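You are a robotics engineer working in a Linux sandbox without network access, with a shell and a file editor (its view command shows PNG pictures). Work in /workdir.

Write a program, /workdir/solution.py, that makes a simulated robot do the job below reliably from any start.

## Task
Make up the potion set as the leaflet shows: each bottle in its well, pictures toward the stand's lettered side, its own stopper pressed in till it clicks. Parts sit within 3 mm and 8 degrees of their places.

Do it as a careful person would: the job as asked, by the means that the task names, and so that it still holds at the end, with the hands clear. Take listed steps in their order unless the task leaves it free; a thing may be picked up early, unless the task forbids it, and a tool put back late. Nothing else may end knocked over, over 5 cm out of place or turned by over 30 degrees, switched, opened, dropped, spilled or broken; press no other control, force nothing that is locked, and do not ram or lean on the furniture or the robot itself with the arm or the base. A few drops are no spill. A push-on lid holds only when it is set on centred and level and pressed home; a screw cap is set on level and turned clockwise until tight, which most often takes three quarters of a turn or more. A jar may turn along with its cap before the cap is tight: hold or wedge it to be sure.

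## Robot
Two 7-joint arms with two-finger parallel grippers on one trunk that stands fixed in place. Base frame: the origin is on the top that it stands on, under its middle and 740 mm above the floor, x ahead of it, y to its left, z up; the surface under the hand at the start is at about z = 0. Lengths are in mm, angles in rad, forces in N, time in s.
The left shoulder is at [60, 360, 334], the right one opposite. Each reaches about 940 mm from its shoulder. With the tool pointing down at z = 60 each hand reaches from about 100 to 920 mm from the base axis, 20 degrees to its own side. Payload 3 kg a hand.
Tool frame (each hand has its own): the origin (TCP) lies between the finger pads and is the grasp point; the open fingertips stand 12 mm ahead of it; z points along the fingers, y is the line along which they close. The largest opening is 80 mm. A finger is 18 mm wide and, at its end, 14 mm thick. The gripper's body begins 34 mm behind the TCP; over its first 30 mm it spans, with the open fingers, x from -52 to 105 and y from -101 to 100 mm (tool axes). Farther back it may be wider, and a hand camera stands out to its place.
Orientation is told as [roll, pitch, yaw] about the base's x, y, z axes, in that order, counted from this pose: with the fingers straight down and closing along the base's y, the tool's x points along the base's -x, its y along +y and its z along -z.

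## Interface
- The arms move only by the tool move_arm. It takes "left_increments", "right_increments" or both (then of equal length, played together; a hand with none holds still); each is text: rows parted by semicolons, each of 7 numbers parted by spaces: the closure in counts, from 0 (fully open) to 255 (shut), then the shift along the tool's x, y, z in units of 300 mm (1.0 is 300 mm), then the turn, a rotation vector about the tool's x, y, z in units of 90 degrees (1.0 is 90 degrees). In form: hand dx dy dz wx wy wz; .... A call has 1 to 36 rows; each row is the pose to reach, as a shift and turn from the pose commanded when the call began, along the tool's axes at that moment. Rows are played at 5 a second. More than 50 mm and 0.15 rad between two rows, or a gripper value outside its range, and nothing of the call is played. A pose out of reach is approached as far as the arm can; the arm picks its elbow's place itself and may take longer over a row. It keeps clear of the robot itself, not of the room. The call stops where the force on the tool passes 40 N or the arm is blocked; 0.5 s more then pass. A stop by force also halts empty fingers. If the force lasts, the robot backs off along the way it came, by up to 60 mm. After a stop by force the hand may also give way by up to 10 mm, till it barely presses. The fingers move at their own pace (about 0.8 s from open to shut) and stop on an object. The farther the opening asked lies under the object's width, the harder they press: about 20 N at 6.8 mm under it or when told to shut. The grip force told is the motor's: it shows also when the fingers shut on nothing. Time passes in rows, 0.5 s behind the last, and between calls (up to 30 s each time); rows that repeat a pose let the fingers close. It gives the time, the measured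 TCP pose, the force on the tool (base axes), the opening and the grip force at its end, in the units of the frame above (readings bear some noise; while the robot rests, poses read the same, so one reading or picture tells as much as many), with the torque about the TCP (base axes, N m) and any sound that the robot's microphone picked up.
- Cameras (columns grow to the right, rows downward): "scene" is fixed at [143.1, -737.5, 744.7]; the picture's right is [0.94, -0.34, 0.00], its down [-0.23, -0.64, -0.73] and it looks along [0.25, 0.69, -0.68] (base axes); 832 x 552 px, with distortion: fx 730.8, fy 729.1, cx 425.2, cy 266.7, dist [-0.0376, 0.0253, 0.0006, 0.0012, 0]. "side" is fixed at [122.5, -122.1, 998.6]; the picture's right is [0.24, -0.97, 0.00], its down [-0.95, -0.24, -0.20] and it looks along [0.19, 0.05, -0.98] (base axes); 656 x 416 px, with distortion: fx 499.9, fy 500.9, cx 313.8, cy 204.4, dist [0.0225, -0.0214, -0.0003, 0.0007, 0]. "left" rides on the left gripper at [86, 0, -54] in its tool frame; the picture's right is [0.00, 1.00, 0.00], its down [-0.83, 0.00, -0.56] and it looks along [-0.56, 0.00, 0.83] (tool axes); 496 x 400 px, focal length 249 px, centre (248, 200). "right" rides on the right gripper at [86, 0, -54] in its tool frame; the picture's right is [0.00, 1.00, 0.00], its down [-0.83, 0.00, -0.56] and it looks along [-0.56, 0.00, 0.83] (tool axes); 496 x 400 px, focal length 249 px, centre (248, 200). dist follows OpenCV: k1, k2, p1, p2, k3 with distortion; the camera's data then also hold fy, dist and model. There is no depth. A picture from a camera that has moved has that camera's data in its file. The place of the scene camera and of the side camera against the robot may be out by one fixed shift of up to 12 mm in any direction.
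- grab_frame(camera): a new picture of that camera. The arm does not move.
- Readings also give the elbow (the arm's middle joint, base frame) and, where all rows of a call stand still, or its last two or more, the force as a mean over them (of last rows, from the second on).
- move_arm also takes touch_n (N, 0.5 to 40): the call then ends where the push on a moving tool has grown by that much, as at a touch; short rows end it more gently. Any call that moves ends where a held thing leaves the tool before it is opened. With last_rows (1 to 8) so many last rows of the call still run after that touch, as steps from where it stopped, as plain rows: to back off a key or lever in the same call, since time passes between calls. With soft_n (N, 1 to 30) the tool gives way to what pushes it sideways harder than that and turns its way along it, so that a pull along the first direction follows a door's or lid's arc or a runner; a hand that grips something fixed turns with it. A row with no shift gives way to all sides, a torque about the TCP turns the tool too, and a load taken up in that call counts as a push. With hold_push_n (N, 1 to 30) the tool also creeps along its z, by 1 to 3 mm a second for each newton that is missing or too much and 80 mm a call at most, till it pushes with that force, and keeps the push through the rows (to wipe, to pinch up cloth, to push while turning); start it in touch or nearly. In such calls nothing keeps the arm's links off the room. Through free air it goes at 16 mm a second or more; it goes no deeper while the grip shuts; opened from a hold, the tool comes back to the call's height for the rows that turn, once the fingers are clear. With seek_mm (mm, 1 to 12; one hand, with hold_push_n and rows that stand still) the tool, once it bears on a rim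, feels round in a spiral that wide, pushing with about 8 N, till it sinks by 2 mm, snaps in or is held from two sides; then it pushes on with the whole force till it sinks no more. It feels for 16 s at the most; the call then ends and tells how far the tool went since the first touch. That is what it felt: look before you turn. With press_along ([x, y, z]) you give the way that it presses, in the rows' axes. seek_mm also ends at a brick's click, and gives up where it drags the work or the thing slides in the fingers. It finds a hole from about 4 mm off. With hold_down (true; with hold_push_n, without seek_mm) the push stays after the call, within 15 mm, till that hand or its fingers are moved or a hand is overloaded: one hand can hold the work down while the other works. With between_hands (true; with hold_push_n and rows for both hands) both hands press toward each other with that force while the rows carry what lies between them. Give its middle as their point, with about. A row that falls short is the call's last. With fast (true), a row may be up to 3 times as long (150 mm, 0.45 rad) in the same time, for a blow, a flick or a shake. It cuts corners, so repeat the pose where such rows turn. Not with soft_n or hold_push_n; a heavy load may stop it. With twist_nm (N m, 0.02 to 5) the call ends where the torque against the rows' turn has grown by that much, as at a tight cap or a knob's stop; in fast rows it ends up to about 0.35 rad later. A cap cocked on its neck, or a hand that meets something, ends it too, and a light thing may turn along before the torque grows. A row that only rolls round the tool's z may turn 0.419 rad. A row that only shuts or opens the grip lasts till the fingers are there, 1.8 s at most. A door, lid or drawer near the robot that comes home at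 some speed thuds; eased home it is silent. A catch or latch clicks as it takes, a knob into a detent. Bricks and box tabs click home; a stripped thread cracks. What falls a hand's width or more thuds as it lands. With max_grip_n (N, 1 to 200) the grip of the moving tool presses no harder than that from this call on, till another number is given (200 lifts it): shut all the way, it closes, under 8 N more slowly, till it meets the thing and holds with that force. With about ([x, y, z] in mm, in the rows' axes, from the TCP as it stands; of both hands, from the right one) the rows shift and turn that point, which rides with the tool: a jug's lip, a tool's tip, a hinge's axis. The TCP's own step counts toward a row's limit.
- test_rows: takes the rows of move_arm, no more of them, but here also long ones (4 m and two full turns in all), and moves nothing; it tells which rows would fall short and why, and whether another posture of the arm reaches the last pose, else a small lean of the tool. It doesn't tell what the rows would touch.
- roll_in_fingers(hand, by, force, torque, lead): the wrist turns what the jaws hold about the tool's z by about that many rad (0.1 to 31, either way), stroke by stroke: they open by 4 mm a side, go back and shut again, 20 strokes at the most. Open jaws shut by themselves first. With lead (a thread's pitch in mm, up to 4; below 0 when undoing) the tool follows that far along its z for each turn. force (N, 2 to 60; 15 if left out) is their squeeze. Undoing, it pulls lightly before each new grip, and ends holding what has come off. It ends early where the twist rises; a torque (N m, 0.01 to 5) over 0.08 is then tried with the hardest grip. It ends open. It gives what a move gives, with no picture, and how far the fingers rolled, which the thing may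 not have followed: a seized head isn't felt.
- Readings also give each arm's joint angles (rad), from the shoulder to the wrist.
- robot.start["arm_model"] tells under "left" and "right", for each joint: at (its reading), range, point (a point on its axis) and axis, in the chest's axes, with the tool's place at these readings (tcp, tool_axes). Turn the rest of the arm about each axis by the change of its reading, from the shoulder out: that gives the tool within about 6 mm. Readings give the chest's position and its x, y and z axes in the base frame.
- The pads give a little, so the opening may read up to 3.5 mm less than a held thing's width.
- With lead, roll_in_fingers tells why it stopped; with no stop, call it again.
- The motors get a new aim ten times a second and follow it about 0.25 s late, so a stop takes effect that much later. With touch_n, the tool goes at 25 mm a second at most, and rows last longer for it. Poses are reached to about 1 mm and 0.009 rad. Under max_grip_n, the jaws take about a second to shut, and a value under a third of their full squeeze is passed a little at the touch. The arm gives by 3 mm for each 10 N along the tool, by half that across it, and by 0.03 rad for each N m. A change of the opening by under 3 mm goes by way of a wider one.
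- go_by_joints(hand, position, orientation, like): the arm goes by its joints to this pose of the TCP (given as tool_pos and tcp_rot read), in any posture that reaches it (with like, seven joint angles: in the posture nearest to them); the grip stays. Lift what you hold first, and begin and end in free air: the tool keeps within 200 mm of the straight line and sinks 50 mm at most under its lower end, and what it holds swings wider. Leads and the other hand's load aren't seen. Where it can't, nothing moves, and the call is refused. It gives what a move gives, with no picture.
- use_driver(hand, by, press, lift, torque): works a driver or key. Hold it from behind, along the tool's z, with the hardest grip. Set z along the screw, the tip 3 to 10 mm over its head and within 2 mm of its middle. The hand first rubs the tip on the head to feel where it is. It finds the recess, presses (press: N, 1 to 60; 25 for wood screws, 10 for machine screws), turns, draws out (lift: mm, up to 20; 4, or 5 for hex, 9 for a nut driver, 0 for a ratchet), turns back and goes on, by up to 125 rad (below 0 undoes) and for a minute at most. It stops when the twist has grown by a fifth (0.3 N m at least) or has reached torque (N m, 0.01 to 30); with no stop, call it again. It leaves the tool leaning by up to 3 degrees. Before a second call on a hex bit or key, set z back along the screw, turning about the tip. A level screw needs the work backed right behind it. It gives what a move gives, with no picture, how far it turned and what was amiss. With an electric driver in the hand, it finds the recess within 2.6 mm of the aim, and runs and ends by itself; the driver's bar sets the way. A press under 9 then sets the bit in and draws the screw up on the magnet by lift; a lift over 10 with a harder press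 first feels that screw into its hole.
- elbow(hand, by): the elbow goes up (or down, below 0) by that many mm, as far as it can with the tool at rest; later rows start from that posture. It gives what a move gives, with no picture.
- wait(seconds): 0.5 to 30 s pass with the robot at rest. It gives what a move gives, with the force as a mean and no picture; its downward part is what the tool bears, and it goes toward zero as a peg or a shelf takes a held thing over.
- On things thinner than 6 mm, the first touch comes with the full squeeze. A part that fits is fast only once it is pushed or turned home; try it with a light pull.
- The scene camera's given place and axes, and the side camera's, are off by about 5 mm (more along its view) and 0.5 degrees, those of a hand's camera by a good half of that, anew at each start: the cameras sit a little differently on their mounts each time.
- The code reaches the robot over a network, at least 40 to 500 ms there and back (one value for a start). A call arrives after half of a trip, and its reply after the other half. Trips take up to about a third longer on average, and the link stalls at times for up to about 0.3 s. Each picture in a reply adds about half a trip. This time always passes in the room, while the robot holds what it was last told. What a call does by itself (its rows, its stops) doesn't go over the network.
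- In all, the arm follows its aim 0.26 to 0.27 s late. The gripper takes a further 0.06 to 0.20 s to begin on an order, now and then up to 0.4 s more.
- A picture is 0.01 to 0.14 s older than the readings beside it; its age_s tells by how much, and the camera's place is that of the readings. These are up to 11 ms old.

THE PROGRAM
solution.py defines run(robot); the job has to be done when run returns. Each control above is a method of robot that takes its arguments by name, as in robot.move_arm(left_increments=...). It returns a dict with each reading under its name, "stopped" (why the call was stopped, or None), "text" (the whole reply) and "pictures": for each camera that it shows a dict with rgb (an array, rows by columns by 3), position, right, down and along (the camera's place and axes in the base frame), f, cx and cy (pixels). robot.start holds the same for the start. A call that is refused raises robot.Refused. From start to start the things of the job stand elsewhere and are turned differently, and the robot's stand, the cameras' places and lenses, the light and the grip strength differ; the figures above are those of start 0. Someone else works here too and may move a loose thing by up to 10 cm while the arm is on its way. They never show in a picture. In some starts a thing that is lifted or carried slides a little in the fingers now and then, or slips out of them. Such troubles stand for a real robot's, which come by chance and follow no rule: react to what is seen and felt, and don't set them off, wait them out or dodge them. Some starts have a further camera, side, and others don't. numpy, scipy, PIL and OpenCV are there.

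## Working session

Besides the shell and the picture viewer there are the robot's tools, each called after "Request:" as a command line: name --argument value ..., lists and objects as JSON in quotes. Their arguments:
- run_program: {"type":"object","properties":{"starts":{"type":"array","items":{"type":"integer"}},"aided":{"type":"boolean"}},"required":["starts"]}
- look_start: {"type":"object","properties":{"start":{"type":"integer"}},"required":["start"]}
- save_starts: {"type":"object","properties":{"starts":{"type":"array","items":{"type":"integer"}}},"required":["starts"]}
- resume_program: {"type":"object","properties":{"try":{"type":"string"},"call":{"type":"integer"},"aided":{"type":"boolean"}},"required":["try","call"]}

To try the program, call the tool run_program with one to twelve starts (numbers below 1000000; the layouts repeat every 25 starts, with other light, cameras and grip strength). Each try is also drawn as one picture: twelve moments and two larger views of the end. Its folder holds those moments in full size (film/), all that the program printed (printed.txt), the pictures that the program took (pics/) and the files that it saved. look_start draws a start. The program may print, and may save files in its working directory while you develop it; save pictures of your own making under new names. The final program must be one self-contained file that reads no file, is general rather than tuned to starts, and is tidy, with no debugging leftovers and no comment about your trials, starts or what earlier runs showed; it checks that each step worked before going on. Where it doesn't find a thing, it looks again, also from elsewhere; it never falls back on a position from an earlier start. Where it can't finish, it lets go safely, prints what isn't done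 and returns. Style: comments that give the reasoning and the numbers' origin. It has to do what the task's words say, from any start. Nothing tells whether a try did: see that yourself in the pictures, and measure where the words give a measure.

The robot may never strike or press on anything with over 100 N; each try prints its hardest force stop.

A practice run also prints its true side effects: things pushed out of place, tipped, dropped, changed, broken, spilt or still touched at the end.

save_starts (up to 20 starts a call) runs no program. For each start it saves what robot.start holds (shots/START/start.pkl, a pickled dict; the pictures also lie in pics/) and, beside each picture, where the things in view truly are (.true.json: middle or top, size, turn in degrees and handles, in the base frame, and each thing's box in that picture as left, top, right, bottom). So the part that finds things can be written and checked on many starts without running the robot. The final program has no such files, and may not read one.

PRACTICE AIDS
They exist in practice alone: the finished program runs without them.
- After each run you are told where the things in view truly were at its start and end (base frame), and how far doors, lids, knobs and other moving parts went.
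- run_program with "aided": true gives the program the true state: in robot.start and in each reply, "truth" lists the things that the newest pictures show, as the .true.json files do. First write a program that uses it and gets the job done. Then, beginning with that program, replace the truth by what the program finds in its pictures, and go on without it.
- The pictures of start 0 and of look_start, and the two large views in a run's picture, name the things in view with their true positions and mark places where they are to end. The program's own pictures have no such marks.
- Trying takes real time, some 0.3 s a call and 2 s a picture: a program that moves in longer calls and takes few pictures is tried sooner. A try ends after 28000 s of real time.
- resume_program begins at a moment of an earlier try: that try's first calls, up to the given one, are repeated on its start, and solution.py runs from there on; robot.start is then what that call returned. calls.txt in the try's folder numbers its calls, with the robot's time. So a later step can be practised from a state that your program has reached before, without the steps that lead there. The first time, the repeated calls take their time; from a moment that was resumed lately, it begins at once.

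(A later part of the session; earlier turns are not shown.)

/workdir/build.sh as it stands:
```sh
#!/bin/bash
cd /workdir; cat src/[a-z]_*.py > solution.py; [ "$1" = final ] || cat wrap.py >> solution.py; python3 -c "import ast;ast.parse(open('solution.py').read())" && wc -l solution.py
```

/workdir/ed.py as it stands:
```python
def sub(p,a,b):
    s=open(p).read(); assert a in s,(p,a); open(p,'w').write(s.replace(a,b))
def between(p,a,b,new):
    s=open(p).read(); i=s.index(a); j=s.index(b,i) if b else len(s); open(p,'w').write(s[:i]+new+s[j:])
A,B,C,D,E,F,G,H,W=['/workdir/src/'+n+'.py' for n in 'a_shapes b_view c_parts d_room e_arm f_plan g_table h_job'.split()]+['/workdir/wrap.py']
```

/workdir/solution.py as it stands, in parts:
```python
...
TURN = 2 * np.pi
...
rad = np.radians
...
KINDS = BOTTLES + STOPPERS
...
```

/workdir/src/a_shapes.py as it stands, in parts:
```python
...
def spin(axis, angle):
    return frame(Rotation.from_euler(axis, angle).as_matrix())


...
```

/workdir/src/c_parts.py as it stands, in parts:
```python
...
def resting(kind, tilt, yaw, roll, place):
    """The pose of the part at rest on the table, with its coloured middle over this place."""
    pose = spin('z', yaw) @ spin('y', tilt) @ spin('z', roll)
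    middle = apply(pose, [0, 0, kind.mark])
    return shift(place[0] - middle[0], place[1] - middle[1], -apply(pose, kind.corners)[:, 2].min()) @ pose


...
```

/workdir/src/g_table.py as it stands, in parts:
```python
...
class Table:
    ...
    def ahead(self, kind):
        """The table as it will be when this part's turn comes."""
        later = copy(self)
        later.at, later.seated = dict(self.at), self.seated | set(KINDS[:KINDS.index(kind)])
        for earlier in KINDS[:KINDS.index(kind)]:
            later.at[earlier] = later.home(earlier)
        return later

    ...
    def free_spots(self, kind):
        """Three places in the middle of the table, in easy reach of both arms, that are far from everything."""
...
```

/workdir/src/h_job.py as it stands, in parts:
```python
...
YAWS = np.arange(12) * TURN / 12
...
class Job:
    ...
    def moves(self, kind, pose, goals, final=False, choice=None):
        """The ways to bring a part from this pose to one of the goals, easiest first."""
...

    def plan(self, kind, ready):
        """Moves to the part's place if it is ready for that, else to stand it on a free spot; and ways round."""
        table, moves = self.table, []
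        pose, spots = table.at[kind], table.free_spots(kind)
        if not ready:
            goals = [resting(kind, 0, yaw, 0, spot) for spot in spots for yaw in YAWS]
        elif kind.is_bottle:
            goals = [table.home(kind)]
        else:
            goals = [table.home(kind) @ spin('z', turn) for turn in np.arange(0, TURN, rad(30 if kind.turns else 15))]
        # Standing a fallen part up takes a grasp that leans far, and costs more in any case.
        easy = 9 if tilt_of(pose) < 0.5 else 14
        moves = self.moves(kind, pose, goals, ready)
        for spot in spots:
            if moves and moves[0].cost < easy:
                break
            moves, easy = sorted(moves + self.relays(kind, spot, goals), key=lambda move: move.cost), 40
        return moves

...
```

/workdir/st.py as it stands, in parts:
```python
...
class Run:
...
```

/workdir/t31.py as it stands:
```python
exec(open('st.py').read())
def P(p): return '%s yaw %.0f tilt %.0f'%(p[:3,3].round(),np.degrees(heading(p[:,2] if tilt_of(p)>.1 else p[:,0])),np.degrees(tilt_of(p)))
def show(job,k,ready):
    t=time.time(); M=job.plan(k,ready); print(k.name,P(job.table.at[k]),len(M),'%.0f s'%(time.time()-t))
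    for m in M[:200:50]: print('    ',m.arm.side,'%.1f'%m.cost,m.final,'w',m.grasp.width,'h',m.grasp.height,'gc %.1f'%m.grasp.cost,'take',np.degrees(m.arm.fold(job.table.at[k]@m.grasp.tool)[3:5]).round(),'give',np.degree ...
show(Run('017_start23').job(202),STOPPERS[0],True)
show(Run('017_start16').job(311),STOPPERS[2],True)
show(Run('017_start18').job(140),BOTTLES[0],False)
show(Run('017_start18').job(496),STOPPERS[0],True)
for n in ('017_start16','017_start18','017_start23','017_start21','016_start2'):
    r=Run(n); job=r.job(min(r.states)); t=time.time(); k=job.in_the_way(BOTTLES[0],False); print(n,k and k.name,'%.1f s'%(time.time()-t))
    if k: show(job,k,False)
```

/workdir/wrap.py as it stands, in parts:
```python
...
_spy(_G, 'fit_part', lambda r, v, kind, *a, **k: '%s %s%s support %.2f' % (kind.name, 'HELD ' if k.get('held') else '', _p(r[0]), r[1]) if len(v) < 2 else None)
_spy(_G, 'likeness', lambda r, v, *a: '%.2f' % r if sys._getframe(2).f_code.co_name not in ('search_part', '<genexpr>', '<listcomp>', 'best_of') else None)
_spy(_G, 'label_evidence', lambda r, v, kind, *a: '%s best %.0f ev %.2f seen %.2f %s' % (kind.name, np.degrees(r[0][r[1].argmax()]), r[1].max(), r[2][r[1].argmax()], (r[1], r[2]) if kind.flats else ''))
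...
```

```bash
cd /workdir; cat > p.py <<'EOF'
exec(open('ed.py').read())
between(H,'    def plan(self, kind, ready):','        # Standing a fallen part up','''    def plan(self, kind, ready):
        """Moves to the part's place if it is ready for that, else to a free spot; and ways round if those are hard."""
        table = self.table
        pose, spots, home = table.at[kind], table.free_spots(kind), table.ahead(kind).home(kind)
        if not kind.is_bottle:
            goals = [home @ spin('z', turn) for turn in np.arange(0, TURN, rad(30 if kind.turns else 15))]
        else:
            goals = [home] if ready else [resting(kind, 0, yaw, 0, spot) for spot in spots for yaw in YAWS]
''')
sub(H,"        moves = self.moves(kind, pose, goals, ready)\n","        moves = self.moves(kind, pose, goals, ready) if ready or kind.is_bottle else []\n")
sub(G,"""        later.at, later.seated = dict(self.at), self.seated | set(KINDS[:KINDS.index(kind)])
        for earlier in KINDS[:KINDS.index(kind)]:
            later.at[earlier] = later.home(earlier)
""","""        later.at, later.seated = dict(self.at), set(self.seated)
        for earlier in KINDS[:KINDS.index(kind)]:
            if earlier not in later.seated:
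                later.at[earlier] = later.home(earlier)
                later.seated.add(earlier)
""")
EOF
python3 p.py; ./build.sh; cat replay.py | head -20; time python3 t31.py
```

```text
2062 solution.py
"""Re-run the job offline on a recorded try: python3 replay.py RUN [stop_at_call]; leaves `job`, `LOG`."""
import sys
exec(open('/workdir/dev.py').read())
def unpack(rep):
    rep=dict(rep); rep['pictures']={c:dict(p,rgb=cv2.imdecode(p['rgb'],1)) for c,p in rep['pictures'].items()}; return rep
def load(run):
    d=glob.glob(f'/workdir/runs/{run}*')[0]; return pickle.load(open(d+'/log.pkl','rb'))
class Stop(BaseException): pass
class Fake:
    class Refused(Exception): pass
    def __init__(s,run,stop=None): s.start,s.log=load(run); s.n=0; s.stop=stop or len(s.log)
    def __getattr__(s,name):
        def call(**kw):
            if s.n>=s.stop: raise Stop
            n,k,rep=s.log[s.n]
            if n!=name: print('diverged at',s.n,n,name); raise Stop
            s.n+=1
            if isinstance(rep,str): raise s.Refused(rep)
            return unpack(rep)
        return call
crystal stopper [  17. -173.   -0.] yaw 14 tilt 0 357 3 s
     left 5.3 True w 20 h 14 gc 0.2 take [33. 10.] give [-6. 10.] [234. -79.  65.] yaw 0 tilt 0
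     left 6.8 True w 20 h 14 gc 1.0 take [-72. -30.] give [-142.  -30.] [234. -79.  65.] yaw -30 tilt 0
     left 8.1 True w 20 h 14 gc 3.8 take [108.  40.] give [ 9. 40.] [234. -79.  65.] yaw -60 tilt 0
     left 10.9 True w 20 h 14 gc 5.2 take [107.  50.] give [-111.   50.] [234. -79.  65.] yaw -180 tilt 0
eyeball stopper [215. -93.  10.] yaw 105 tilt 88 124 11 s
     left 25.8 False w 32.0 h 28.4 gc 13.7 take [-153.   30.] give [-87.  30.] [ 358. -180.   10.] yaw 180 tilt 88
     right 27.5 False w 32.0 h 28.4 gc 13.1 take [71. 20.] give [-64.  20.] [ 316. -155.   10.] yaw -60 tilt 88
     left 31.1 False w 40.0 h 28.4 gc 15.9 take [-49.  40.] give [-131.   40.] [ 305. -194.   10.] yaw 30 tilt 88
six-sided bottle [306. 132.  16.] yaw 174 tilt 90 508 9 s
     right 23.1 False w 40.0 h 25 gc 10.5 take [-66.   0.] give [-30.  -0.] [272.  82.  16.] yaw -150 tilt 90
     right 31.4 False w 48.0 h 25 gc 12.3 take [-51.  20.] give [15. 20.] [262.  92.  16.] yaw -120 tilt 90
     left 46.8 False w 37 h 41 gc 30.0 take [42. 20.] give [89. 20.] [272.  82.  16.] yaw -150 tilt 90
     right 58.0 False w 56.0 h 25 gc 12.6 take [-96.  20.] give [-90.  20.] [275.  70.  16.] yaw 180 tilt 90
crystal stopper [ 174. -321.   13.] yaw 15 tilt 94 29 6 s
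     left 24.6 False w 32.0 h 31 gc 12.7 take [-117.  -10.] give [-84. -10.] [205. -27.  13.] yaw 60 tilt 94
017_start16 eyeball stopper 7.4 s
eyeball stopper [215. -94.  10.] yaw 104 tilt 89 128 8 s
     left 22.1 False w 23 h 28.4 gc 9.1 take [-185.    9.] give [-185.    8.] [ 444. -195.   10.] yaw 120 tilt 88
     right 28.0 False w 23 h 28.4 gc 11.0 take [41. -1.] give [183.  -2.] [ 455. -156.   10.] yaw -150 tilt 88
     right 32.6 False w 32.0 h 28.4 gc 14.0 take [ -2. -10.] give [ 49. -11.] [ 444. -195.   10.] yaw 120 tilt 88
017_start18 crystal stopper 0.4 s
crystal stopper [ 174. -322.   11.] yaw 15 tilt 91 79 7 s
     left 23.6 False w 20 h 14 gc 13.2 take [-86. -11.] give [-112.  -14.] [189.   0.  13.] yaw 0 tilt 94
     left 27.4 False w 32.0 h 31 gc 13.1 take [63. 20.] give [125.  22.] [220. -31.  13.] yaw 90 tilt 94
017_start23 None 24.4 s
017_start21 None 7.1 s
016_start2 None 12.4 s
real	1m42.805s
user	1m41.925s
sys	0m1.044s
```

Request:
run_program --starts '[16,18,23]' --aided true

```text
start 16: the program ran to its end; ended at 781 s after 398 calls; force stops 0; side effects: none; picture: runs/020_start16/film.png
truly, at the start (base frame, mm): potion stand middle [357.0, -43.0, 10.0], turned -1.0 degrees; round potion bottle middle [103.0, -127.0, 35.0], turned -44.0 degrees; square potion bottle middle [284.0, 104.0, 35.0], turned -36.0 degrees; six-sided potion bottle middle [188.0, 28.0, 35.0], turned 165.0 degrees; oval potion bottle middle [410.0, 100.0, 35.0], turned -127.0 degrees; toadstool stopper middle [347.0, -234.0, 20.0], turned -171.0 degrees; pumpkin stopper middle [343.0, 92.0, 21.0], turned -20.0 degrees; crystal stopper middle [236.0, -308.0, 25.0], turned 79.0 degrees; eyeball stopper middle [210.0, -74.0, 10.0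], turned 14.0 degrees; leaflet middle [615.0, -84.0, 133.0], turned -88.0 degrees; leaflet middle [595.0, 383.0, 133.0], turned -90.0 degrees; ghost shade middle [346.0, 253.0, 48.0], turned -100.0 degrees; night light base middle [311.0, 383.0, 15.0], turned -90.0 degrees; witch hat middle [231.0, 268.0, 23.0], turned -90.0 degrees
truly, at the end (base frame, mm): potion stand middle [359.0, -41.0, 10.0], turned -1.0 degrees; round potion bottle middle [331.0, -41.0, 39.0], turned 0.0 degrees; square potion bottle middle [442.0, -42.0, 39.0], turned -1.0 degrees; six-sided potion bottle middle [274.0, -41.0, 39.0], turned -1.0 degrees; oval potion bottle middle [387.0, -42.0, 39.0], turned 0.0 degrees; toadstool stopper middle [331.0, -41.0, 85.0], turned -169.0 degrees; pumpkin stopper middle [442.0, -42.0, 86.0], turned -21.0 degrees; crystal stopper middle [274.0, -41.0, 90.0], turned 91.0 degrees; eyeball stopper middle [387.0, -42.0, 85.0], turned 110.0 degrees
Setback: the fingers did not close on the crystal stopper as they should.
The potion set is made up.
calls 398 real 571 s

start 18: the program ran to its end; ended at 1963 s after 1162 calls; force stops 0; side effects: none; picture: runs/020_start18/film.png
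truly, at the start (base frame, mm): potion stand middle [293.0, -258.0, 10.0], turned 63.0 degrees; round potion bottle middle [361.0, 36.0, 35.0], turned -17.0 degrees; square potion bottle middle [223.0, 189.0, 35.0], turned 140.0 degrees; six-sided potion bottle middle [86.0, -40.0, 35.0], turned -102.0 degrees; oval potion bottle middle [396.0, -45.0, 35.0], turned -23.0 degrees; toadstool stopper middle [299.0, -86.0, 20.0], turned 8.0 degrees; pumpkin stopper middle [106.0, -99.0, 21.0], turned 17.0 degrees; crystal stopper middle [199.0, -316.0, 10.0], turned -73.0 degrees; eyeball stopper middle [117.0, 41.0, 20.0], turned 105.0 degrees; leaflet middle [629.0, -97.0, 133.0], turned -91.0 degrees; leaflet middle [595.0, 383.0, 133.0], turned -90.0 degrees
truly, at the end (base frame, mm): potion stand middle [292.0, -258.0, 10.0], turned 64.0 degrees; round potion bottle middle [280.0, -283.0, 39.0], turned 64.0 degrees; square potion bottle middle [329.0, -183.0, 39.0], turned 64.0 degrees; six-sided potion bottle middle [75.0, -31.0, 35.0], turned -103.0 degrees; oval potion bottle middle [304.0, -232.0, 39.0], turned 63.0 degrees; toadstool stopper middle [280.0, -283.0, 85.0], turned 9.0 degrees; pumpkin stopper middle [329.0, -183.0, 86.0], turned 33.0 degrees; crystal stopper middle [231.0, -6.0, 10.0], turned 38.0 degrees; eyeball stopper middle [304.0, -232.0, 85.0], turned 93.0 degrees
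Setback: the six-sided bottle is not where it was.
Setback: there is no way to take the six-sided bottle.
Setback: there is no way to take the six-sided bottle.
Setback: there is no way to carry the six-sided bottle.
Setback: there is no way to take the six-sided bottle.
Setback: the toadstool stopper is not where it was.
Setback: the six-sided bottle is not where it was.
Setback: the six-sided bottle is not where it was.
Setback: the six-sided bottle is not where it was.
Setback: the six-sided bottle is not where it was.
Setback: the six-sided bottle is not where it was.
Setback: the six-sided bottle is not where it was.
Setback: the six-sided bottle is not where it was.
Setback: the six-sided bottle is not where it was.
Not in place: six-sided bottle, crystal stopper.
calls 1162 real 1885 s

start 23: the program ran to its end; ended at 774 s after 4911 calls; force stops 0; side effects: none; picture: runs/020_start23/film.png
truly, at the start (base frame, mm): potion stand middle [236.0, 6.0, 10.0], turned 91.0 degrees; round potion bottle middle [104.0, -89.0, 35.0], turned 134.0 degrees; square potion bottle middle [399.0, -10.0, 35.0], turned -139.0 degrees; six-sided potion bottle middle [151.0, 225.0, 35.0], turned 121.0 degrees; oval potion bottle middle [104.0, 32.0, 35.0], turned 18.0 degrees; toadstool stopper middle [351.0, -202.0, 20.0], turned -111.0 degrees; pumpkin stopper middle [373.0, 125.0, 21.0], turned 55.0 degrees; crystal stopper middle [17.0, -172.0, 25.0], turned -137.0 degrees; eyeball stopper middle [286.0, -202.0, 20.0], turned 56.0 degrees; leaflet middle [562.0, -11.0, 133.0], turned -92.0 degrees; leaflet middle [545.0, 433.0, 133.0], turned -90.0 degrees; ghost shade middle [296.0, 303.0, 48.0], turned -100.0 degrees
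truly, at the end (base frame, mm): potion stand middle [235.0, 7.0, 10.0], turned 91.0 degrees; round potion bottle middle [104.0, -89.0, 35.0], turned 134.0 degrees; square potion bottle middle [399.0, -10.0, 35.0], turned -139.0 degrees; six-sided potion bottle middle [236.0, -77.0, 39.0], turned 91.0 degrees; oval potion bottle middle [104.0, 32.0, 35.0], turned 18.0 degrees; toadstool stopper middle [351.0, -202.0, 20.0], turned -111.0 degrees; pumpkin stopper middle [373.0, 125.0, 21.0], turned 55.0 degrees; crystal stopper middle [17.0, -172.0, 25.0], turned -137.0 degrees; eyeball stopper middle [286.0, -202.0, 20.0], turned 56.0 degrees; leaflet middle [562.0, -11.0, 133.0], turned -92.0 degrees; ghost shade middle [296.0, 303.0, 48.0], turned -100.0 degrees; witch hat middle [181.0, 318.0, 23.0], turned -90.0 degrees
o way out.
Setback: the right arm has no way out.
Setback: the right arm has no way out.
Setback: the right arm has no way out.
Setback: the right arm has no way out.
Setback: the right arm has no way out.
Setback: the right arm has no way out.
Setback: the right arm has no way out.
Setback: the right arm has no way out.
Setback: the right arm has no way out.
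Setback: the right arm has no way out.
Setback: the right arm has no way out.
Setback: the right arm has no way out.
Setback: the right arm has no way out.
Setback: the right arm has no way out.
Setback: the right arm has no way out.
Setback: the right arm has no way out.
Setback: the right arm has no way out.
Setback: the right arm has no way out.
Setback: the right arm has no way out.
Setback: the right arm has no way out.
Setback: the right arm has no way out.
Setback: the right arm has no way out.
Setback: the right arm has no way out.
Setback: the right arm has no way out.
Setback: the right arm has no way out.
Setback: the right arm has no way out.
Setback: the right arm has no way out.
Setback: the right arm has no way out.
Setback: the right arm has no way out.
Setback: the right arm has no way out.
Setback: the right arm has no way out.
Setback: the right arm has no way out.
Setback: the right arm has no way out.
Setback: the right arm has no way out.
Setback: the right arm has no way out.
Setback: the right arm has no way out.
Setback: the right arm has no way out.
Setback: the right arm has no way out.
Setback: the right arm has no way out.
Setback: the right arm has no way out.
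Setback: the right arm has no way out.
Setback: the right arm has no way out.
Setback: the right arm has no way out.
Setback: the right arm has no way out.
Setback: the right arm has no way out.
Setback: the right arm has no way out.
Setback: the right arm has no way out.
Setback: the right arm has no way out.
Setback: the right arm has no way out.
Setback: the right arm has no way out.
Setback: the right arm has no way out.
Setback: the right arm has no way out.
Setback: the right arm has no way out.
Setback: the right arm has no way out.
Setback: the right arm has no way out.
Setback: the right arm has no way out.
Setback: the right arm has no way out.
Setback: the right arm has no way out.
Setback: the right arm has no way out.
Setback: the right arm has no way out.
Not in place: round bottle, oval bottle, square bottle, crystal stopper, toadstool stopper, eyeball stopper, pumpkin stopper.
calls 4911 real 1230 s
```

```bash
cd /workdir; cat tr.sh; W=230 ./tr.sh 020_start23 1 420 'bring|approach|SETB|test|joints|REFUS' | head -60
```

```text
#!/bin/bash
# tr.sh RUN FROM TO [grep pattern]: compact trace
f=$(ls -d /workdir/runs/$1*)/trace.txt
awk -v a=${2:-0} -v b=${3:-99999} '{n=substr($1,2)+0; if ($1 ~ /^\[[0-9]+\]$/) c=n; if (c>=a && c<=b) print}' $f | grep -v '] look \|] slide ' | sed -e 's/the force on the tool changed by as much as was asked.*got/TOUCH/; s/ elb [0-9]* j3 [-0-9.]*//; s/  */ /g; s/{.touch_n.: 4.0}/T/' | grep -E "${4:-.}" | cut -c1-${W:-200}
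[6] joints [ 0.62 -0.34 0.08 2.69 0.04 0.79 -0.03] [0.609, -0.344, 0.089, 2.698, 0.045, 0.782, -0.044] t 8.4 None
[26] joints [ 0.62 -0.34 0.08 2.69 0.04 0.79 -0.03] [0.599, -0.342, 0.101, 2.695, 0.042, 0.789, -0.037] t 22.8 None
[27] joints [-0.32 -0.88 0.04 2.19 0.03 1.83 -1.09] [-0.286, -0.88, 0.017, 2.19, 0.017, 1.829, -1.068] t 25.1 None
[28] joints [ 0.31 -0.37 0.39 2.69 0.19 0.8 -0.15] [0.319, -0.365, 0.389, 2.69, 0.188, 0.805, -0.145] t 27.2 None
[60] joints [ 0.31 -0.37 0.39 2.69 0.19 0.8 -0.15] [0.309, -0.368, 0.398, 2.691, 0.199, 0.801, -0.157] t 63.7 None
[61] joints [-0.6 -0.9 0.17 2.19 0.14 1.85 -1.26] [-0.585, -0.902, 0.159, 2.19, 0.133, 1.843, -1.248] t 65.9 None
[62] joints [ 0.62 -0.34 0.08 2.69 0.04 0.79 -0.03] [0.606, -0.34, 0.094, 2.693, 0.042, 0.789, -0.03] t 68.2 None
[74] == bring six-sided bottle {'aside': False}
[78] joints [ 0.62 -0.34 0.08 2.69 0.04 0.79 -0.03] [0.583, -0.34, 0.115, 2.691, 0.056, 0.791, -0.049] t 119.9 None
[79] joints [-0.32 -0.88 0.04 2.19 0.03 1.83 -1.09] [-0.288, -0.88, 0.021, 2.19, 0.016, 1.831, -1.068] t 122.1 None
[80] joints [ 0.31 -0.37 0.39 2.69 0.19 0.8 -0.15] [0.318, -0.363, 0.389, 2.688, 0.19, 0.805, -0.147] t 124.4 None
[87] approach six-sided bottle right cost 1.2 final True width 32 height 41 lean -20 goal [237.04 -78.72 4. ] yaw 91.2 tilt 0.0
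[110] test right hand would fall short: row 5, 6 (row 5: joint 5, 6 at its end (1 is at the shoulder); short by 58.0 mm and 0.349 rad; another posture of the arm reaches the last pose)
[111] test right hand would fall short: row 5, 6 (row 5: joint 5, 6 at its end (1 is at the shoulder); short by 52.0 mm and 0.367 rad; another posture of the arm reaches the last pose)
[112] test right hand would fall short: row 4, 5, 6 (row 4: joint 5, 6 at its end (1 is at the shoulder); short by 5.0 mm and 0.035 rad; another posture of the arm reaches the last pose)
[113] test right hand would fall short: row 5, 6, 7 (row 5: joint 5, 6 at its end (1 is at the shoulder); short by 39.0 mm and 0.279 rad; another posture of the arm reaches the last pose)
[114] test right hand would fall short: row 4, 5 (row 4: joint 5, 6 at its end (1 is at the shoulder); short by 33.0 mm and 0.0 rad; another posture of the arm reaches the last pose)
[115] test right hand would fall short: row 4, 5 (row 4: joint 5, 6 at its end (1 is at the shoulder); short by 38.0 mm and 0.0 rad; another posture of the arm reaches the last pose)
[116] test right hand would fall short: row 4, 5 (row 4: joint 5, 6 at its end (1 is at the shoulder); short by 33.0 mm and 0.0 rad; another posture of the arm reaches the last pose)
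[117] test right hand would fall short: row 4, 5 (row 4: joint 5, 6 at its end (1 is at the shoulder); short by 40.0 mm and 0.0 rad; another posture of the arm reaches the last pose)
[119] test right hand would fall short: row 9, 10, 11, 12, 13, 14, 15, 16, 17, 18 (row 9: joint 6, 7 at its end (1 is at the shoulder); short by 4.0 mm and 0.07 rad; another posture of the arm reaches the last pose)
[120] test right hand would fall short: row 5, 6, 7, 8 (row 5: joint 6, 7 at its end (1 is at the shoulder); short by 16.0 mm and 0.262 rad; another posture of the arm reaches the last pose)
[121] test right hand would fall short: row 4, 5, 6, 7, 8 (row 4: joint 6, 7 at its end (1 is at the shoulder); short by 4.0 mm and 0.07 rad; another posture of the arm reaches the last pose)
[122] test right hand would fall short: row 4, 5, 6, 7, 8 (row 4: joint 6, 7 at its end (1 is at the shoulder); short by 11.0 mm and 0.175 rad; another posture of the arm reaches the last pose)
[123] test right hand would fall short: row 5, 6 (row 5: joint 5, 6 at its end (1 is at the shoulder); short by 58.0 mm and 0.349 rad; another posture of the arm reaches the last pose)
[124] test right hand would fall short: row 5, 6 (row 5: joint 5, 6 at its end (1 is at the shoulder); short by 52.0 mm and 0.367 rad; another posture of the arm reaches the last pose)
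[125] test right hand would fall short: row 4, 5, 6 (row 4: joint 5, 6 at its end (1 is at the shoulder); short by 5.0 mm and 0.035 rad; another posture of the arm reaches the last pose)
[126] test right hand would fall short: row 5, 6, 7 (row 5: joint 5, 6 at its end (1 is at the shoulder); short by 39.0 mm and 0.279 rad; another posture of the arm reaches the last pose)
[127] test right hand would fall short: row 4, 5 (row 4: joint 5, 6 at its end (1 is at the shoulder); short by 33.0 mm and 0.0 rad; another posture of the arm reaches the last pose)
[128] test right hand would fall short: row 4, 5 (row 4: joint 5, 6 at its end (1 is at the shoulder); short by 38.0 mm and 0.0 rad; another posture of the arm reaches the last pose)
[129] test right hand would fall short: row 4, 5 (row 4: joint 5, 6 at its end (1 is at the shoulder); short by 33.0 mm and 0.0 rad; another posture of the arm reaches the last pose)
[130] test right hand would fall short: row 4, 5 (row 4: joint 5, 6 at its end (1 is at the shoulder); short by 40.0 mm and 0.0 rad; another posture of the arm reaches the last pose)
[132] test right hand would fall short: row 9, 10, 11, 12, 13, 14, 15, 16, 17, 18, 19, 20, 21, 22, 23, 24 (row 9: joint 6, 7 at its end (1 is at the shoulder); short by 3.0 mm and 0.052 rad; another posture of the arm reaches the 
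[133] test right hand would fall short: row 5, 6, 7, 8, 9, 10 (row 5: joint 6, 7 at its end (1 is at the shoulder); short by 14.0 mm and 0.401 rad; another posture of the arm reaches the last pose)
[134] test right hand would fall short: row 4, 5, 6, 7, 8, 9, 10 (row 4: joint 6, 7 at its end (1 is at the shoulder); short by 3.0 mm and 0.07 rad; another posture of the arm reaches the last pose)
[135] test right hand would fall short: row 4, 5, 6, 7, 8, 9, 10 (row 4: joint 6, 7 at its end (1 is at the shoulder); short by 7.0 mm and 0.175 rad; another posture of the arm reaches the last pose)
[136] test right hand would fall short: row 5, 6 (row 5: joint 5, 6 at its end (1 is at the shoulder); short by 58.0 mm and 0.349 rad; another posture of the arm reaches the last pose)
[137] test right hand would fall short: row 5, 6 (row 5: joint 5, 6 at its end (1 is at the shoulder); short by 52.0 mm and 0.367 rad; another posture of the arm reaches the last pose)
[138] test right hand would fall short: row 4, 5, 6 (row 4: joint 5, 6 at its end (1 is at the shoulder); short by 5.0 mm and 0.035 rad; another posture of the arm reaches the last pose)
[139] test right hand would fall short: row 5, 6, 7 (row 5: joint 5, 6 at its end (1 is at the shoulder); short by 39.0 mm and 0.279 rad; another posture of the arm reaches the last pose)
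[140] test right hand would fall short: row 4, 5 (row 4: joint 5, 6 at its end (1 is at the shoulder); short by 33.0 mm and 0.0 rad; another posture of the arm reaches the last pose)
[141] test right hand would fall short: row 4, 5 (row 4: joint 5, 6 at its end (1 is at the shoulder); short by 38.0 mm and 0.0 rad; another posture of the arm reaches the last pose)
[142] test right hand would fall short: row 4, 5 (row 4: joint 5, 6 at its end (1 is at the shoulder); short by 33.0 mm and 0.0 rad; another posture of the arm reaches the last pose)
[143] test right hand would fall short: row 4, 5 (row 4: joint 5, 6 at its end (1 is at the shoulder); short by 40.0 mm and 0.0 rad; another posture of the arm reaches the last pose)
[145] test right hand would fall short: row 9, 10, 11, 12, 13, 14, 15, 16, 17, 18, 19, 20, 21 (row 9: joint 6, 7 at its end (1 is at the shoulder); short by 7.0 mm and 0.122 rad; another posture of the arm reaches the last pose)
[146] test right hand would fall short: row 5, 6, 7, 8, 9 (row 5: joint 6, 7 at its end (1 is at the shoulder); short by 24.0 mm and 0.436 rad; another posture of the arm reaches the last pose)
[147] test right hand would fall short: row 4, 5, 6, 7, 8, 9, 10 (row 4: joint 6, 7 at its end (1 is at the shoulder); short by 5.0 mm and 0.087 rad; another posture of the arm reaches the last pose)
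[148] test right hand would fall short: row 4, 5, 6, 7, 8, 9, 10 (row 4: joint 6, 7 at its end (1 is at the shoulder); short by 10.0 mm and 0.192 rad; another posture of the arm reaches the last pose)
[149] test right hand would fall short: row 5, 6 (row 5: joint 5, 6 at its end (1 is at the shoulder); short by 58.0 mm and 0.349 rad; another posture of the arm reaches the last pose)
[150] test right hand would fall short: row 5, 6 (row 5: joint 5, 6 at its end (1 is at the shoulder); short by 52.0 mm and 0.367 rad; another posture of the arm reaches the last pose)
[151] test right hand would fall short: row 4, 5, 6 (row 4: joint 5, 6 at its end (1 is at the shoulder); short by 5.0 mm and 0.035 rad; another posture of the arm reaches the last pose)
[152] test right hand would fall short: row 5, 6, 7 (row 5: joint 5, 6 at its end (1 is at the shoulder); short by 39.0 mm and 0.279 rad; another posture of the arm reaches the last pose)
[153] test right hand would fall short: row 4, 5 (row 4: joint 5, 6 at its end (1 is at the shoulder); short by 33.0 mm and 0.0 rad; another posture of the arm reaches the last pose)
[154] test right hand would fall short: row 4, 5 (row 4: joint 5, 6 at its end (1 is at the shoulder); short by 38.0 mm and 0.0 rad; another posture of the arm reaches the last pose)
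[155] test right hand would fall short: row 4, 5 (row 4: joint 5, 6 at its end (1 is at the shoulder); short by 33.0 mm and 0.0 rad; another posture of the arm reaches the last pose)
[156] test right hand would fall short: row 4, 5 (row 4: joint 5, 6 at its end (1 is at the shoulder); short by 40.0 mm and 0.0 rad; another posture of the arm reaches the last pose)
[158] test right hand would fall short: row 9, 10, 11, 12, 13, 14, 15, 16, 17, 18, 19, 20, 21, 22, 23 (row 9: joint 6, 7 at its end (1 is at the shoulder); short by 6.0 mm and 0.105 rad; another posture of the arm reaches the last
[159] test right hand would fall short: row 4, 5, 6, 7, 8, 9 (row 4: joint 6, 7 at its end (1 is at the shoulder); short by 8.0 mm and 0.14 rad; another posture of the arm reaches the last pose)
[160] test right hand would fall short: row 4, 5, 6, 7, 8, 9, 10 (row 4: joint 6, 7 at its end (1 is at the shoulder); short by 10.0 mm and 0.209 rad; another posture of the arm reaches the last pose)
[161] test right hand would fall short: row 5, 6, 7, 8, 9, 10, 11 (row 5: joint 6, 7 at its end (1 is at the shoulder); short by 22.0 mm and 0.454 rad; another posture of the arm reaches the last pose)
```

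```bash
cd /workdir; W=200 ./tr.sh 020_start18 1 620 'bring|approach|SETB|REFUS|search_p.*six' | head -90
```

```text
[74] search_part six-sided bottle [ 85.4 -40.06 0. ] yaw 77.6 tilt 0.0 score 0.67
[74] == bring crystal stopper {'aside': True}
[129] approach crystal stopper left cost 29.9 final False width 32.0 height 31 lean 59 goal [246.78 -15.46 12.79] yaw -29.4 tilt 94.0
[166] == bring six-sided bottle {'aside': False}
[170] move left 27 {} t 280.3 [98.1, -81.6, 189.9] [-0.005, -0.157, -0.089] F [0.1, -0.6, 1.0] w 42.1 0.0 ["left hand out of reach, approached as far as the arm can: row 21 (row 21: the arm would meet
[188] SETBACK the six-sided bottle is not where it was
[189] == bring six-sided bottle {'aside': False}
[197] search_part six-sided bottle [ 85.51 -40.67 0. ] yaw 79.1 tilt 0.0 score 0.52
[197] search_propped six-sided bottle [ 85.35 -40.72 -0.14] yaw -161.1 tilt 0.0 score 0.53
[265] SETBACK there is no way to take the six-sided bottle
[306] search_part six-sided bottle [ 85.33 -40.27 -0. ] yaw 137.6 tilt 0.0 score 0.72
[306] == bring pumpkin stopper {'aside': True}
[315] approach pumpkin stopper left cost 4.2 final False width 25 height 26 lean 0 goal [410. 140. 0.] yaw 0.0 tilt 0.0
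[340] == bring six-sided bottle {'aside': False}
[420] SETBACK there is no way to take the six-sided bottle
[459] search_part six-sided bottle [ 85.31 -40.13 -0. ] yaw 137.2 tilt 0.0 score 0.72
[459] == bring eyeball stopper {'aside': True}
[462] approach eyeball stopper left cost 6.4 final False width 23 height 28.4 lean -30 goal [270. 90. 0.] yaw 0.0 tilt 0.0
[487] == bring six-sided bottle {'aside': False}
[532] approach six-sided bottle left cost 4.2 final False width 32 height 41 lean 40 goal [ 450. -130. 0.] yaw 60.0 tilt 0.0
[541] SETBACK there is no way to carry the six-sided bottle
[588] search_part six-sided bottle [ 75.24 -31.06 -0. ] yaw 75.1 tilt 0.0 score 0.73
[588] == bring six-sided bottle {'aside': False}
```

```bash
cd /workdir; W=330 ./tr.sh 020_start23 84 110 'move|approach' | head -30; python3 - <<'EOF'
exec(open('st.py').read())
r=Run('020_start23')
m=r.start['arm_model']['right']; print(m['range'])
for n in range(84,111):
    l=r.log[n-1]
    if l[0]=='move_arm': print(n,l[2]['right_joint angles'],l[2]['right_elbow'])
print(r.log[110][2]['text'])
EOF
```

```text
[87] move right 17 {} t 137.2 [152.4, 223.2, 101.0] [0.005, -0.354, 2.094] F [-0.2, 0.0, 1.5] w 42.2 0.1 ['head pan, tilt: [-0.086, 1.117]']
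[87] approach six-sided bottle right cost 1.2 final True width 32 height 41 lean -20 goal [237.04 -78.72 4. ] yaw 91.2 tilt 0.0
[89] move right 3 T t 138.6 [152.8, 224.5, 91.1] [-0.004, -0.349, 2.112] F [-0.3, -0.1, -0.4] w 42.2 0.0 ['head pan, tilt: [-0.086, 1.117]']
[91] move right 8 T t 141.0 [150.5, 223.3, 60.3] [-0.002, -0.349, 2.119] F [-0.1, -0.5, -0.1] w 42.2 0.0 ['head pan, tilt: [-0.086, 1.117]']
[93] move right 4 T t 142.7 [151.7, 224.0, 45.3] [-0.002, -0.349, 2.121] F [-1.1, -0.7, 0.5] w 42.2 0.0 ['head pan, tilt: [-0.086, 1.117]']
[95] move right 2 {} t 144.3 [151.3, 224.0, 45.2] [0.002, -0.353, 2.119] F [0.0, -0.2, 0.2] w 31.3 33.1 ['head pan, tilt: [-0.086, 1.117]']
[96] move right 3 {} t 145.5 [151.2, 223.8, 64.5] [0.002, -0.353, 2.119] F [-0.2, 0.3, -0.4] w 31.3 32.7 ['head pan, tilt: [-0.086, 1.117]']
[99] move right 20 {} t 150.3 [235.8, -80.7, 79.9] [-0.002, -0.344, 1.588] F [-0.5, -0.3, 0.4] w 31.3 33.2 ['head pan, tilt: [-0.086, 1.117]']
[101] move right 2 T t 151.6 [238.8, -78.8, 74.6] [-0.002, -0.353, 1.588] F [0.2, 0.8, 0.1] w 31.3 32.7 ['head pan, tilt: [-0.086, 1.117]']
[103] move right 2 T t 152.9 [238.2, -77.8, 70.8] [0.007, -0.354, 1.595] F [-0.6, 0.3, -0.8] w 31.3 33.0 ['head pan, tilt: [-0.086, 1.117]']
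[105] move right 1 T t 153.9 [236.8, -78.7, 67.5] [-0.002, -0.344, 1.588] F [0.6, -0.4, 0.0] w 31.3 33.2 ['head pan, tilt: [-0.086, 1.117]']
[106] move right 16 T t 157.4 [236.1, -78.0, 49.4] [-0.002, -0.344, 1.588] F [0.6, -1.1, 1.9] w 31.3 33.1 ['head pan, tilt: [-0.086, 1.117]', "stopped in row 15 (right hand): TOUCH"]
[107] move right 2 {} t 158.8 [236.1, -78.0, 49.4] [-0.002, -0.344, 1.588] F [-0.1, 0.1, 0.0] w 42.2 0.1 ['head pan, tilt: [-0.086, 1.117]']
[108] move right 6 {} t 160.5 [236.1, -79.5, 104.0] [-0.002, -0.344, 1.588] F [0.0, 0.2, 0.5] w 42.2 0.0 ['head pan, tilt: [-0.086, 1.117]']
[[-2.86234, 2.86234], [-1.72788, 1.72788], [-2.86234, 2.86234], [0.10472, 3.03687], [-2.86234, 2.86234], [-0.57596, 3.12414], [-3.64774, 2.07694]]
87 [0.817, 0.515, 0.55, 2.244, -0.003, 0.204, -0.815] [178.6, -173.0, 575.5]
89 [0.838, 0.538, 0.527, 2.234, -0.024, 0.19, -0.819] [178.4, -163.8, 567.6]
91 [0.876, 0.611, 0.483, 2.218, -0.052, 0.134, -0.817] [186.4, -151.1, 549.6]
93 [0.894, 0.649, 0.461, 2.203, -0.065, 0.112, -0.817] [186.9, -142.7, 543.9]
95 [0.883, 0.653, 0.471, 2.203, -0.063, 0.113, -0.822] [189.4, -142.0, 540.9]
96 [0.857, 0.606, 0.501, 2.22, -0.054, 0.145, -0.82] [186.8, -152.8, 553.0]
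99 [-0.372, 0.41, 1.379, 3.011, 0.695, -0.311, -1.354] [218.9, -335.4, 618.1]
101 [-0.326, 0.449, 1.312, 2.998, 0.677, -0.342, -1.37] [232.0, -332.8, 610.4]
103 [-0.302, 0.466, 1.281, 2.991, 0.667, -0.344, -1.381] [238.1, -332.1, 608.3]
105 [-0.258, 0.471, 1.25, 2.99, 0.677, -0.368, -1.374] [241.8, -325.9, 604.8]
106 [-0.148, 0.567, 1.114, 2.965, 0.651, -0.456, -1.398] [269.7, -318.2, 582.3]
107 [-0.148, 0.569, 1.114, 2.965, 0.649, -0.456, -1.398] [269.7, -313.0, 579.9]
108 [-0.714, 0.304, 1.756, 3.033, 0.71, -0.173, -1.302] [171.2, -350.4, 637.6]
right hand would fall short: row 5, 6 (row 5: joint 5, 6 at its end (1 is at the shoulder); short by 52.0 mm and 0.367 rad; another posture of the arm reaches the last pose)
```

```bash
cd /workdir; W=420 ./tr.sh 020_start18 164 215 | head -70
```

```text
[165] move left 24 {} t 259.5 [254.6, 17.5, 110.9] [-0.007, -0.365, -2.355] F [-0.2, -0.4, 1.2] w 42.1 0.1 
[166] likeness 0.73
[166] likeness 0.21
[166] likeness 0.40
[166] likeness 0.16
[166] likeness 0.20
[166] likeness 0.50
[166] likeness 0.59
[166] likeness 0.52
[166] likeness 0.60
[166] likeness 0.42
[166] likeness 0.55
[166] likeness 0.63
[166] likeness 0.70
[166] likeness 0.67
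[166] likeness 0.69
[166] likeness 0.60
[166] likeness 0.72
[166] likeness 0.69
[166] likeness 0.74
[166] likeness 0.67
[166] likeness 0.70
[166] likeness 0.57
[166] likeness 0.75
[166] likeness 0.72
[166] likeness 0.74
[166] likeness 0.68
[166] likeness 0.70
[166] likeness 0.74
[166] likeness 0.58
[166] likeness 0.72
[166] likeness 0.74
[166] likeness 0.51
[166] likeness 0.08
[166] likeness 0.34
[166] likeness -0.00
[166] likeness 0.35
[166] likeness 0.73
[166] likeness 0.28
[166] likeness 0.19
[166] likeness 0.40
[166] likeness 0.12
[166] likeness 0.24
[166] likeness 0.58
[166] likeness 0.51
[166] likeness 0.50
[166] likeness 0.60
[166] likeness 0.37
[166] likeness 0.59
[166] likeness 0.70
[166] likeness 0.64
[166] likeness 0.66
[166] likeness 0.69
[166] likeness 0.56
[166] likeness 0.75
[166] likeness 0.73
[166] likeness 0.73
[166] likeness 0.68
[166] likeness 0.71
[166] likeness 0.73
[166] likeness 0.59
[166] likeness 0.73
[166] likeness 0.73
[166] likeness 0.43
[166] likeness 0.12
[166] likeness 0.29
[166] likeness 0.26
[166] likeness 0.03
[166] likeness 0.21
[166] likeness 0.68
```

```bash
cd /workdir; sed -i "s/not in ('search_part', '<genexpr>', '<listcomp>', 'best_of')/not in ('search_part', '<genexpr>', '<listcomp>', 'best_of', 'climb')/" wrap.py; W=520 ./tr.sh 020_start18 166 189 | grep -v '] likeness' | head -40; W=260 ./tr.sh 020_start18 197 265 'test|move|label' | head -40
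```

```text
[166] search_part crystal stopper [244.94 -25.87 11.28] yaw -53.6 tilt 93.4 score 0.70
[166] search_propped crystal stopper [244.92 -25.8 11.25] yaw 28.0 tilt 93.7 score 0.73
[166] == bring six-sided bottle {'aside': False}
[166] >> find_label six-sided bottle 
[166] label_evidence six-sided bottle best 180 ev 0.00 seen 0.00 (array([-0.37, 0. , 0. , -2.55, -2.97, -1.14]), array([0.39, 0. , 0. , 2.58, 2.97, 1.14]))
[167] test left hand would fall short: row 9 (row 9: the arm would meet the robot's body; short by 8.0 mm and 0.105 rad; no clear posture reaches the last pose from here; it does with the tool turned by [-0.262, -0.017, -0.035] rad about the base axes)
[170] move left 27 {} t 280.3 [98.1, -81.6, 189.9] [-0.005, -0.157, -0.089] F [0.1, -0.6, 1.0] w 42.1 0.0 ["left hand out of reach, approached as far as the arm can: row 21 (row 21: the arm would meet the robot's body; short by 3.0 mm and 0.035 rad)"]
[173] move left 12 {} t 284.3 [361.1, 110.0, 240.0] [-0.002, -0.004, -0.703] F [-0.8, 0.2, 0.0] w 42.1 0.0 
[174] joints [ 0.72 -0.34 -0.03 2.69 -0.01 0.79 0. ] [0.716, -0.342, -0.023, 2.695, -0.009, 0.791, 0.002] t 288.8 None
[177] move left 34 {} t 297.2 [85.3, -81.2, 141.6] [-0.005, -0.368, 1.571] F [1.0, -0.4, 0.0] w 42.1 0.1 
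[178] fit_part six-sided bottle [ 85.31 -40.63 0. ] yaw 79.2 tilt 0.0 support 0.76
[178] label_evidence six-sided bottle best 180 ev 0.00 seen 0.00 (array([-0.33, 0. , -0.74, -3.47, -2.95, -1.13]), array([0.36, 0. , 0.74, 3.56, 2.95, 1.13]))
[179] test left hand would fall short: row 3, 16, 17, 18 (row 3: the arm would meet the other arm; short by 13.0 mm and 0.0 rad; no clear posture reaches the last pose from here; it does with the tool turned by [-0.262, 0.052, -0.035] rad about the base axes)
[180] test left hand would fall short: row 3, 4, 5, 14, 19 (row 3: the arm would meet the other arm; short by 19.0 mm and 0.0 rad; no clear posture reaches the last pose from here; it does with the tool turned by [-0.262, 0.052, -0.035] rad about the base axes)
[181] test left hand would fall short: row 3, 17, 18, 19 (row 3: the arm would meet the other arm; short by 13.0 mm and 0.0 rad; no clear posture reaches the last pose from here; it does with the tool turned by [-0.262, 0.052, -0.035] rad about the base axes)
[182] test left hand would fall short: row 3, 4, 16, 20 (row 3: the arm would meet the other arm; short by 19.0 mm and 0.0 rad; no clear posture reaches the last pose from here; it does with the tool turned by [-0.262, 0.052, -0.035] rad about the base axes)
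[185] move left 36 {} t 310.4 [117.1, -5.7, 212.2] [-0.005, -0.14, -0.875] F [0.2, -0.8, -0.8] w 42.1 0.1 
[187] move left 4 {} t 312.3 [117.6, -6.9, 150.8] [0.004, -0.138, -0.868] F [-0.2, -0.4, -0.5] w 42.1 0.1 
[188] fit_part six-sided bottle [ 85.18 -40.25 0. ] yaw 77.8 tilt 0.0 support 0.40
[188] SETBACK the six-sided bottle is not where it was
[188] >> back_off
[189] move left 1 {} t 313.9 [117.6, -6.9, 150.9] [0.004, -0.138, -0.868] F [0.6, 0.8, 1.0] w 42.1 0.2 
[189] == bring six-sided bottle {'aside': False}
[189] >> find six-sided bottle
[197] >> find_label six-sided bottle 
[197] label_evidence six-sided bottle best 180 ev 0.00 seen 0.00 (array([-0.1 , 0. , 0. , -0.71, -0.97, 0. ]), array([0.1 , 0. , 0. , 0.75, 0.97, 0. ]))
[200] move left 17 {} t 332.2 [147.4, -17.6, 142.5] [0.002, -0.374, -1.66] F [0.6, 1.0, 0.3] w 42.1 0.1 
[201] label_evidence six-sided bottle best 180 ev 0.00 seen 0.00 (array([-0.59, 0. , 0. , -0.69, -0.98, -0.97]), array([0.59, 0. , 0. , 0.72, 0.98, 1. ]))
[202] test left hand would fall short: row 8, 10, 11 (row 8: the arm would meet the robot's body; short by 14.0 mm and 0.262 rad; no clear posture reaches the last pose from here; it does with the tool turned by [-0.262, -0.017, -0.035] rad about the base axes
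[203] test left hand would fall short: row 10, 11, 12 (row 10: the arm would meet the robot's body; short by 34.0 mm and 0.0 rad; no clear posture reaches the last pose from here; it does with the tool turned by [-0.262, -0.017, -0.035] rad about the base axes
[204] test left hand would fall short: row 11, 12, 13 (row 11: the arm would meet the robot's body; short by 21.0 mm and 0.0 rad; no clear posture reaches the last pose from here; it does with the tool turned by [-0.262, -0.017, -0.035] rad about the base axes
[205] test left hand would fall short: row 10, 11 (row 10: the arm would meet the robot's body; short by 10.0 mm and 0.017 rad; no clear posture reaches the last pose from here; it does with the tool turned by [-0.262, -0.017, -0.035] rad about the base axes)
[208] move left 29 {} t 343.3 [32.0, -78.0, 142.4] [-0.004, -0.37, 1.75] F [0.3, 0.9, 0.3] w 42.1 0.0 
[209] label_evidence six-sided bottle best 180 ev 0.00 seen 0.00 (array([-0.59, 0. , -1. , -1.59, -0.97, -0.99]), array([0.59, 0. , 1. , 1.62, 0.97, 1. ]))
[210] test left hand would fall short: row 14, 15 (row 14: the arm would meet the robot's body; short by 69.0 mm and 0.576 rad; no clear posture reaches the last pose from here; it does with the tool turned by [-0.244, 0.384, -0.262] rad about the base axes)
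[211] test left hand would fall short: row 14, 15 (row 14: the arm would meet the robot's body; short by 69.0 mm and 0.576 rad; no clear posture reaches the last pose from here; it does with the tool turned by [-0.244, 0.384, -0.262] rad about the base axes)
[212] test left hand would fall short: row 14, 15 (row 14: the arm would meet the robot's body; short by 69.0 mm and 0.576 rad; no clear posture reaches the last pose from here; it does with the tool turned by [-0.244, 0.384, -0.262] rad about the base axes)
[213] test left hand would fall short: row 14, 15 (row 14: the arm would meet the robot's body; short by 69.0 mm and 0.576 rad; no clear posture reaches the last pose from here; it does with the tool turned by [-0.244, 0.384, -0.262] rad about the base axes)
[214] test left hand would fall short: row 13, 14 (row 13: the arm would meet the robot's body; short by 53.0 mm and 0.436 rad; no clear posture reaches the last pose from here; it does with the tool turned by [-0.07, 0.227, -0.087] rad about the base axes)
[215] test left hand would fall short: row 13, 14 (row 13: the arm would meet the robot's body; short by 53.0 mm and 0.436 rad; no clear posture reaches the last pose from here; it does with the tool turned by [-0.07, 0.227, -0.087] rad about the base axes)
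[216] test left hand would fall short: row 13, 14 (row 13: the arm would meet the robot's body; short by 53.0 mm and 0.436 rad; no clear posture reaches the last pose from here; it does with the tool turned by [-0.07, 0.227, -0.087] rad about the base axes)
[217] test left hand would fall short: row 14, 15 (row 14: the arm would meet the robot's body; short by 58.0 mm and 0.489 rad; no clear posture reaches the last pose from here; it does with the tool turned by [-0.07, 0.227, -0.087] rad about the base axes)
[218] test left hand would fall short: row 21, 22, 23, 24, 25 (row 21: the arm would meet the other arm; short by 21.0 mm and 0.227 rad; no clear posture reaches the last pose from here; it does with the tool turned by [-0.07, 0.227, -0.087] rad about the base
[219] test left hand would fall short: row 21, 22, 23, 24, 25 (row 21: the arm would meet the other arm; short by 21.0 mm and 0.227 rad; no clear posture reaches the last pose from here; it does with the tool turned by [-0.07, 0.227, -0.087] rad about the base
[220] test left hand would fall short: row 22, 23, 24, 25, 26 (row 22: the arm would meet the other arm; short by 21.0 mm and 0.227 rad; no clear posture reaches the last pose from here; it does with the tool turned by [-0.07, 0.227, -0.087] rad about the base
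[221] test left hand would fall short: row 19, 20, 21, 22, 23 (row 19: the arm would meet the other arm; short by 21.0 mm and 0.227 rad; no clear posture reaches the last pose from here; it does with the tool turned by [-0.07, 0.227, -0.087] rad about the base
[222] test left hand would fall short: row 13, 14 (row 13: the arm would meet the robot's body; short by 82.0 mm and 0.681 rad; no clear posture reaches the last pose from here; it does with the tool turned by [-0.14, 0.209, -0.052] rad about the base axes)
[223] test left hand would fall short: row 14, 15 (row 14: the arm would meet the robot's body; short by 82.0 mm and 0.681 rad; no clear posture reaches the last pose from here; it does with the tool turned by [-0.14, 0.209, -0.052] rad about the base axes)
[224] test left hand would fall short: row 14, 15 (row 14: the arm would meet the robot's body; short by 82.0 mm and 0.681 rad; no clear posture reaches the last pose from here; it does with the tool turned by [-0.14, 0.209, -0.052] rad about the base axes)
[225] test left hand would fall short: row 14, 15 (row 14: the arm would meet the robot's body; short by 82.0 mm and 0.681 rad; no clear posture reaches the last pose from here; it does with the tool turned by [-0.14, 0.209, -0.052] rad about the base axes)
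[226] test left hand would fall short: row 14, 15, 16 (row 14: the arm would meet the robot's body; short by 28.0 mm and 0.244 rad; no clear posture reaches the last pose from here; it does with the tool turned by [-0.227, 0.122, -0.052] rad about the base axe
[227] test left hand would fall short: row 14, 15, 16 (row 14: the arm would meet the robot's body; short by 28.0 mm and 0.244 rad; no clear posture reaches the last pose from here; it does with the tool turned by [-0.227, 0.122, -0.052] rad about the base axe
[228] test left hand would fall short: row 14, 15, 16 (row 14: the arm would meet the robot's body; short by 28.0 mm and 0.244 rad; no clear posture reaches the last pose from here; it does with the tool turned by [-0.227, 0.122, -0.052] rad about the base axe
[229] test left hand would fall short: row 15, 16, 17 (row 15: the arm would meet the robot's body; short by 28.0 mm and 0.244 rad; no clear posture reaches the last pose from here; it does with the tool turned by [-0.227, 0.122, -0.052] rad about the base axe
[230] test left hand would fall short: row 12, 13 (row 12: the arm would meet the robot's body; short by 35.0 mm and 0.279 rad; no clear posture reaches the last pose from here; it does with the tool turned by [-0.017, 0.262, -0.052] rad about the base axes)
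[231] test left hand would fall short: row 13, 14 (row 13: the arm would meet the robot's body; short by 35.0 mm and 0.279 rad; no clear posture reaches the last pose from here; it does with the tool turned by [-0.017, 0.262, -0.052] rad about the base axes)
[232] test left hand would fall short: row 13, 14 (row 13: the arm would meet the robot's body; short by 41.0 mm and 0.349 rad; no clear posture reaches the last pose from here; it does with the tool turned by [-0.017, 0.262, -0.052] rad about the base axes)
[233] test left hand would fall short: row 13, 14 (row 13: the arm would meet the robot's body; short by 36.0 mm and 0.297 rad; no clear posture reaches the last pose from here; it does with the tool turned by [-0.017, 0.262, -0.052] rad about the base axes)
[234] test left hand would fall short: row 12, 13 (row 12: the arm would meet the robot's body; short by 15.0 mm and 0.122 rad; no clear posture reaches the last pose from here; it does with the tool turned by [-0.017, 0.227, -0.122] rad about the base axes)
[235] test left hand would fall short: row 13, 14 (row 13: the arm would meet the robot's body; short by 15.0 mm and 0.122 rad; no clear posture reaches the last pose from here; it does with the tool turned by [-0.017, 0.227, -0.122] rad about the base axes)
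[236] test left hand would fall short: row 13, 14 (row 13: the arm would meet the robot's body; short by 16.0 mm and 0.14 rad; no clear posture reaches the last pose from here; it does with the tool turned by [-0.017, 0.227, -0.122] rad about the base axes)
[237] test left hand would fall short: row 13, 14 (row 13: the arm would meet the robot's body; short by 16.0 mm and 0.14 rad; no clear posture reaches the last pose from here; it does with the tool turned by [-0.017, 0.227, -0.122] rad about the base axes)
[238] test left hand would fall short: row 22, 23, 24, 25, 26 (row 22: the arm would meet the other arm; short by 23.0 mm and 0.262 rad; no clear posture reaches the last pose from here; it does with the tool turned by [-0.209, 0.332, -0.332] rad about the bas
[239] test left hand would fall short: row 22, 23, 24, 25, 26 (row 22: the arm would meet the other arm; short by 23.0 mm and 0.262 rad; no clear posture reaches the last pose from here; it does with the tool turned by [-0.209, 0.332, -0.332] rad about the bas
```

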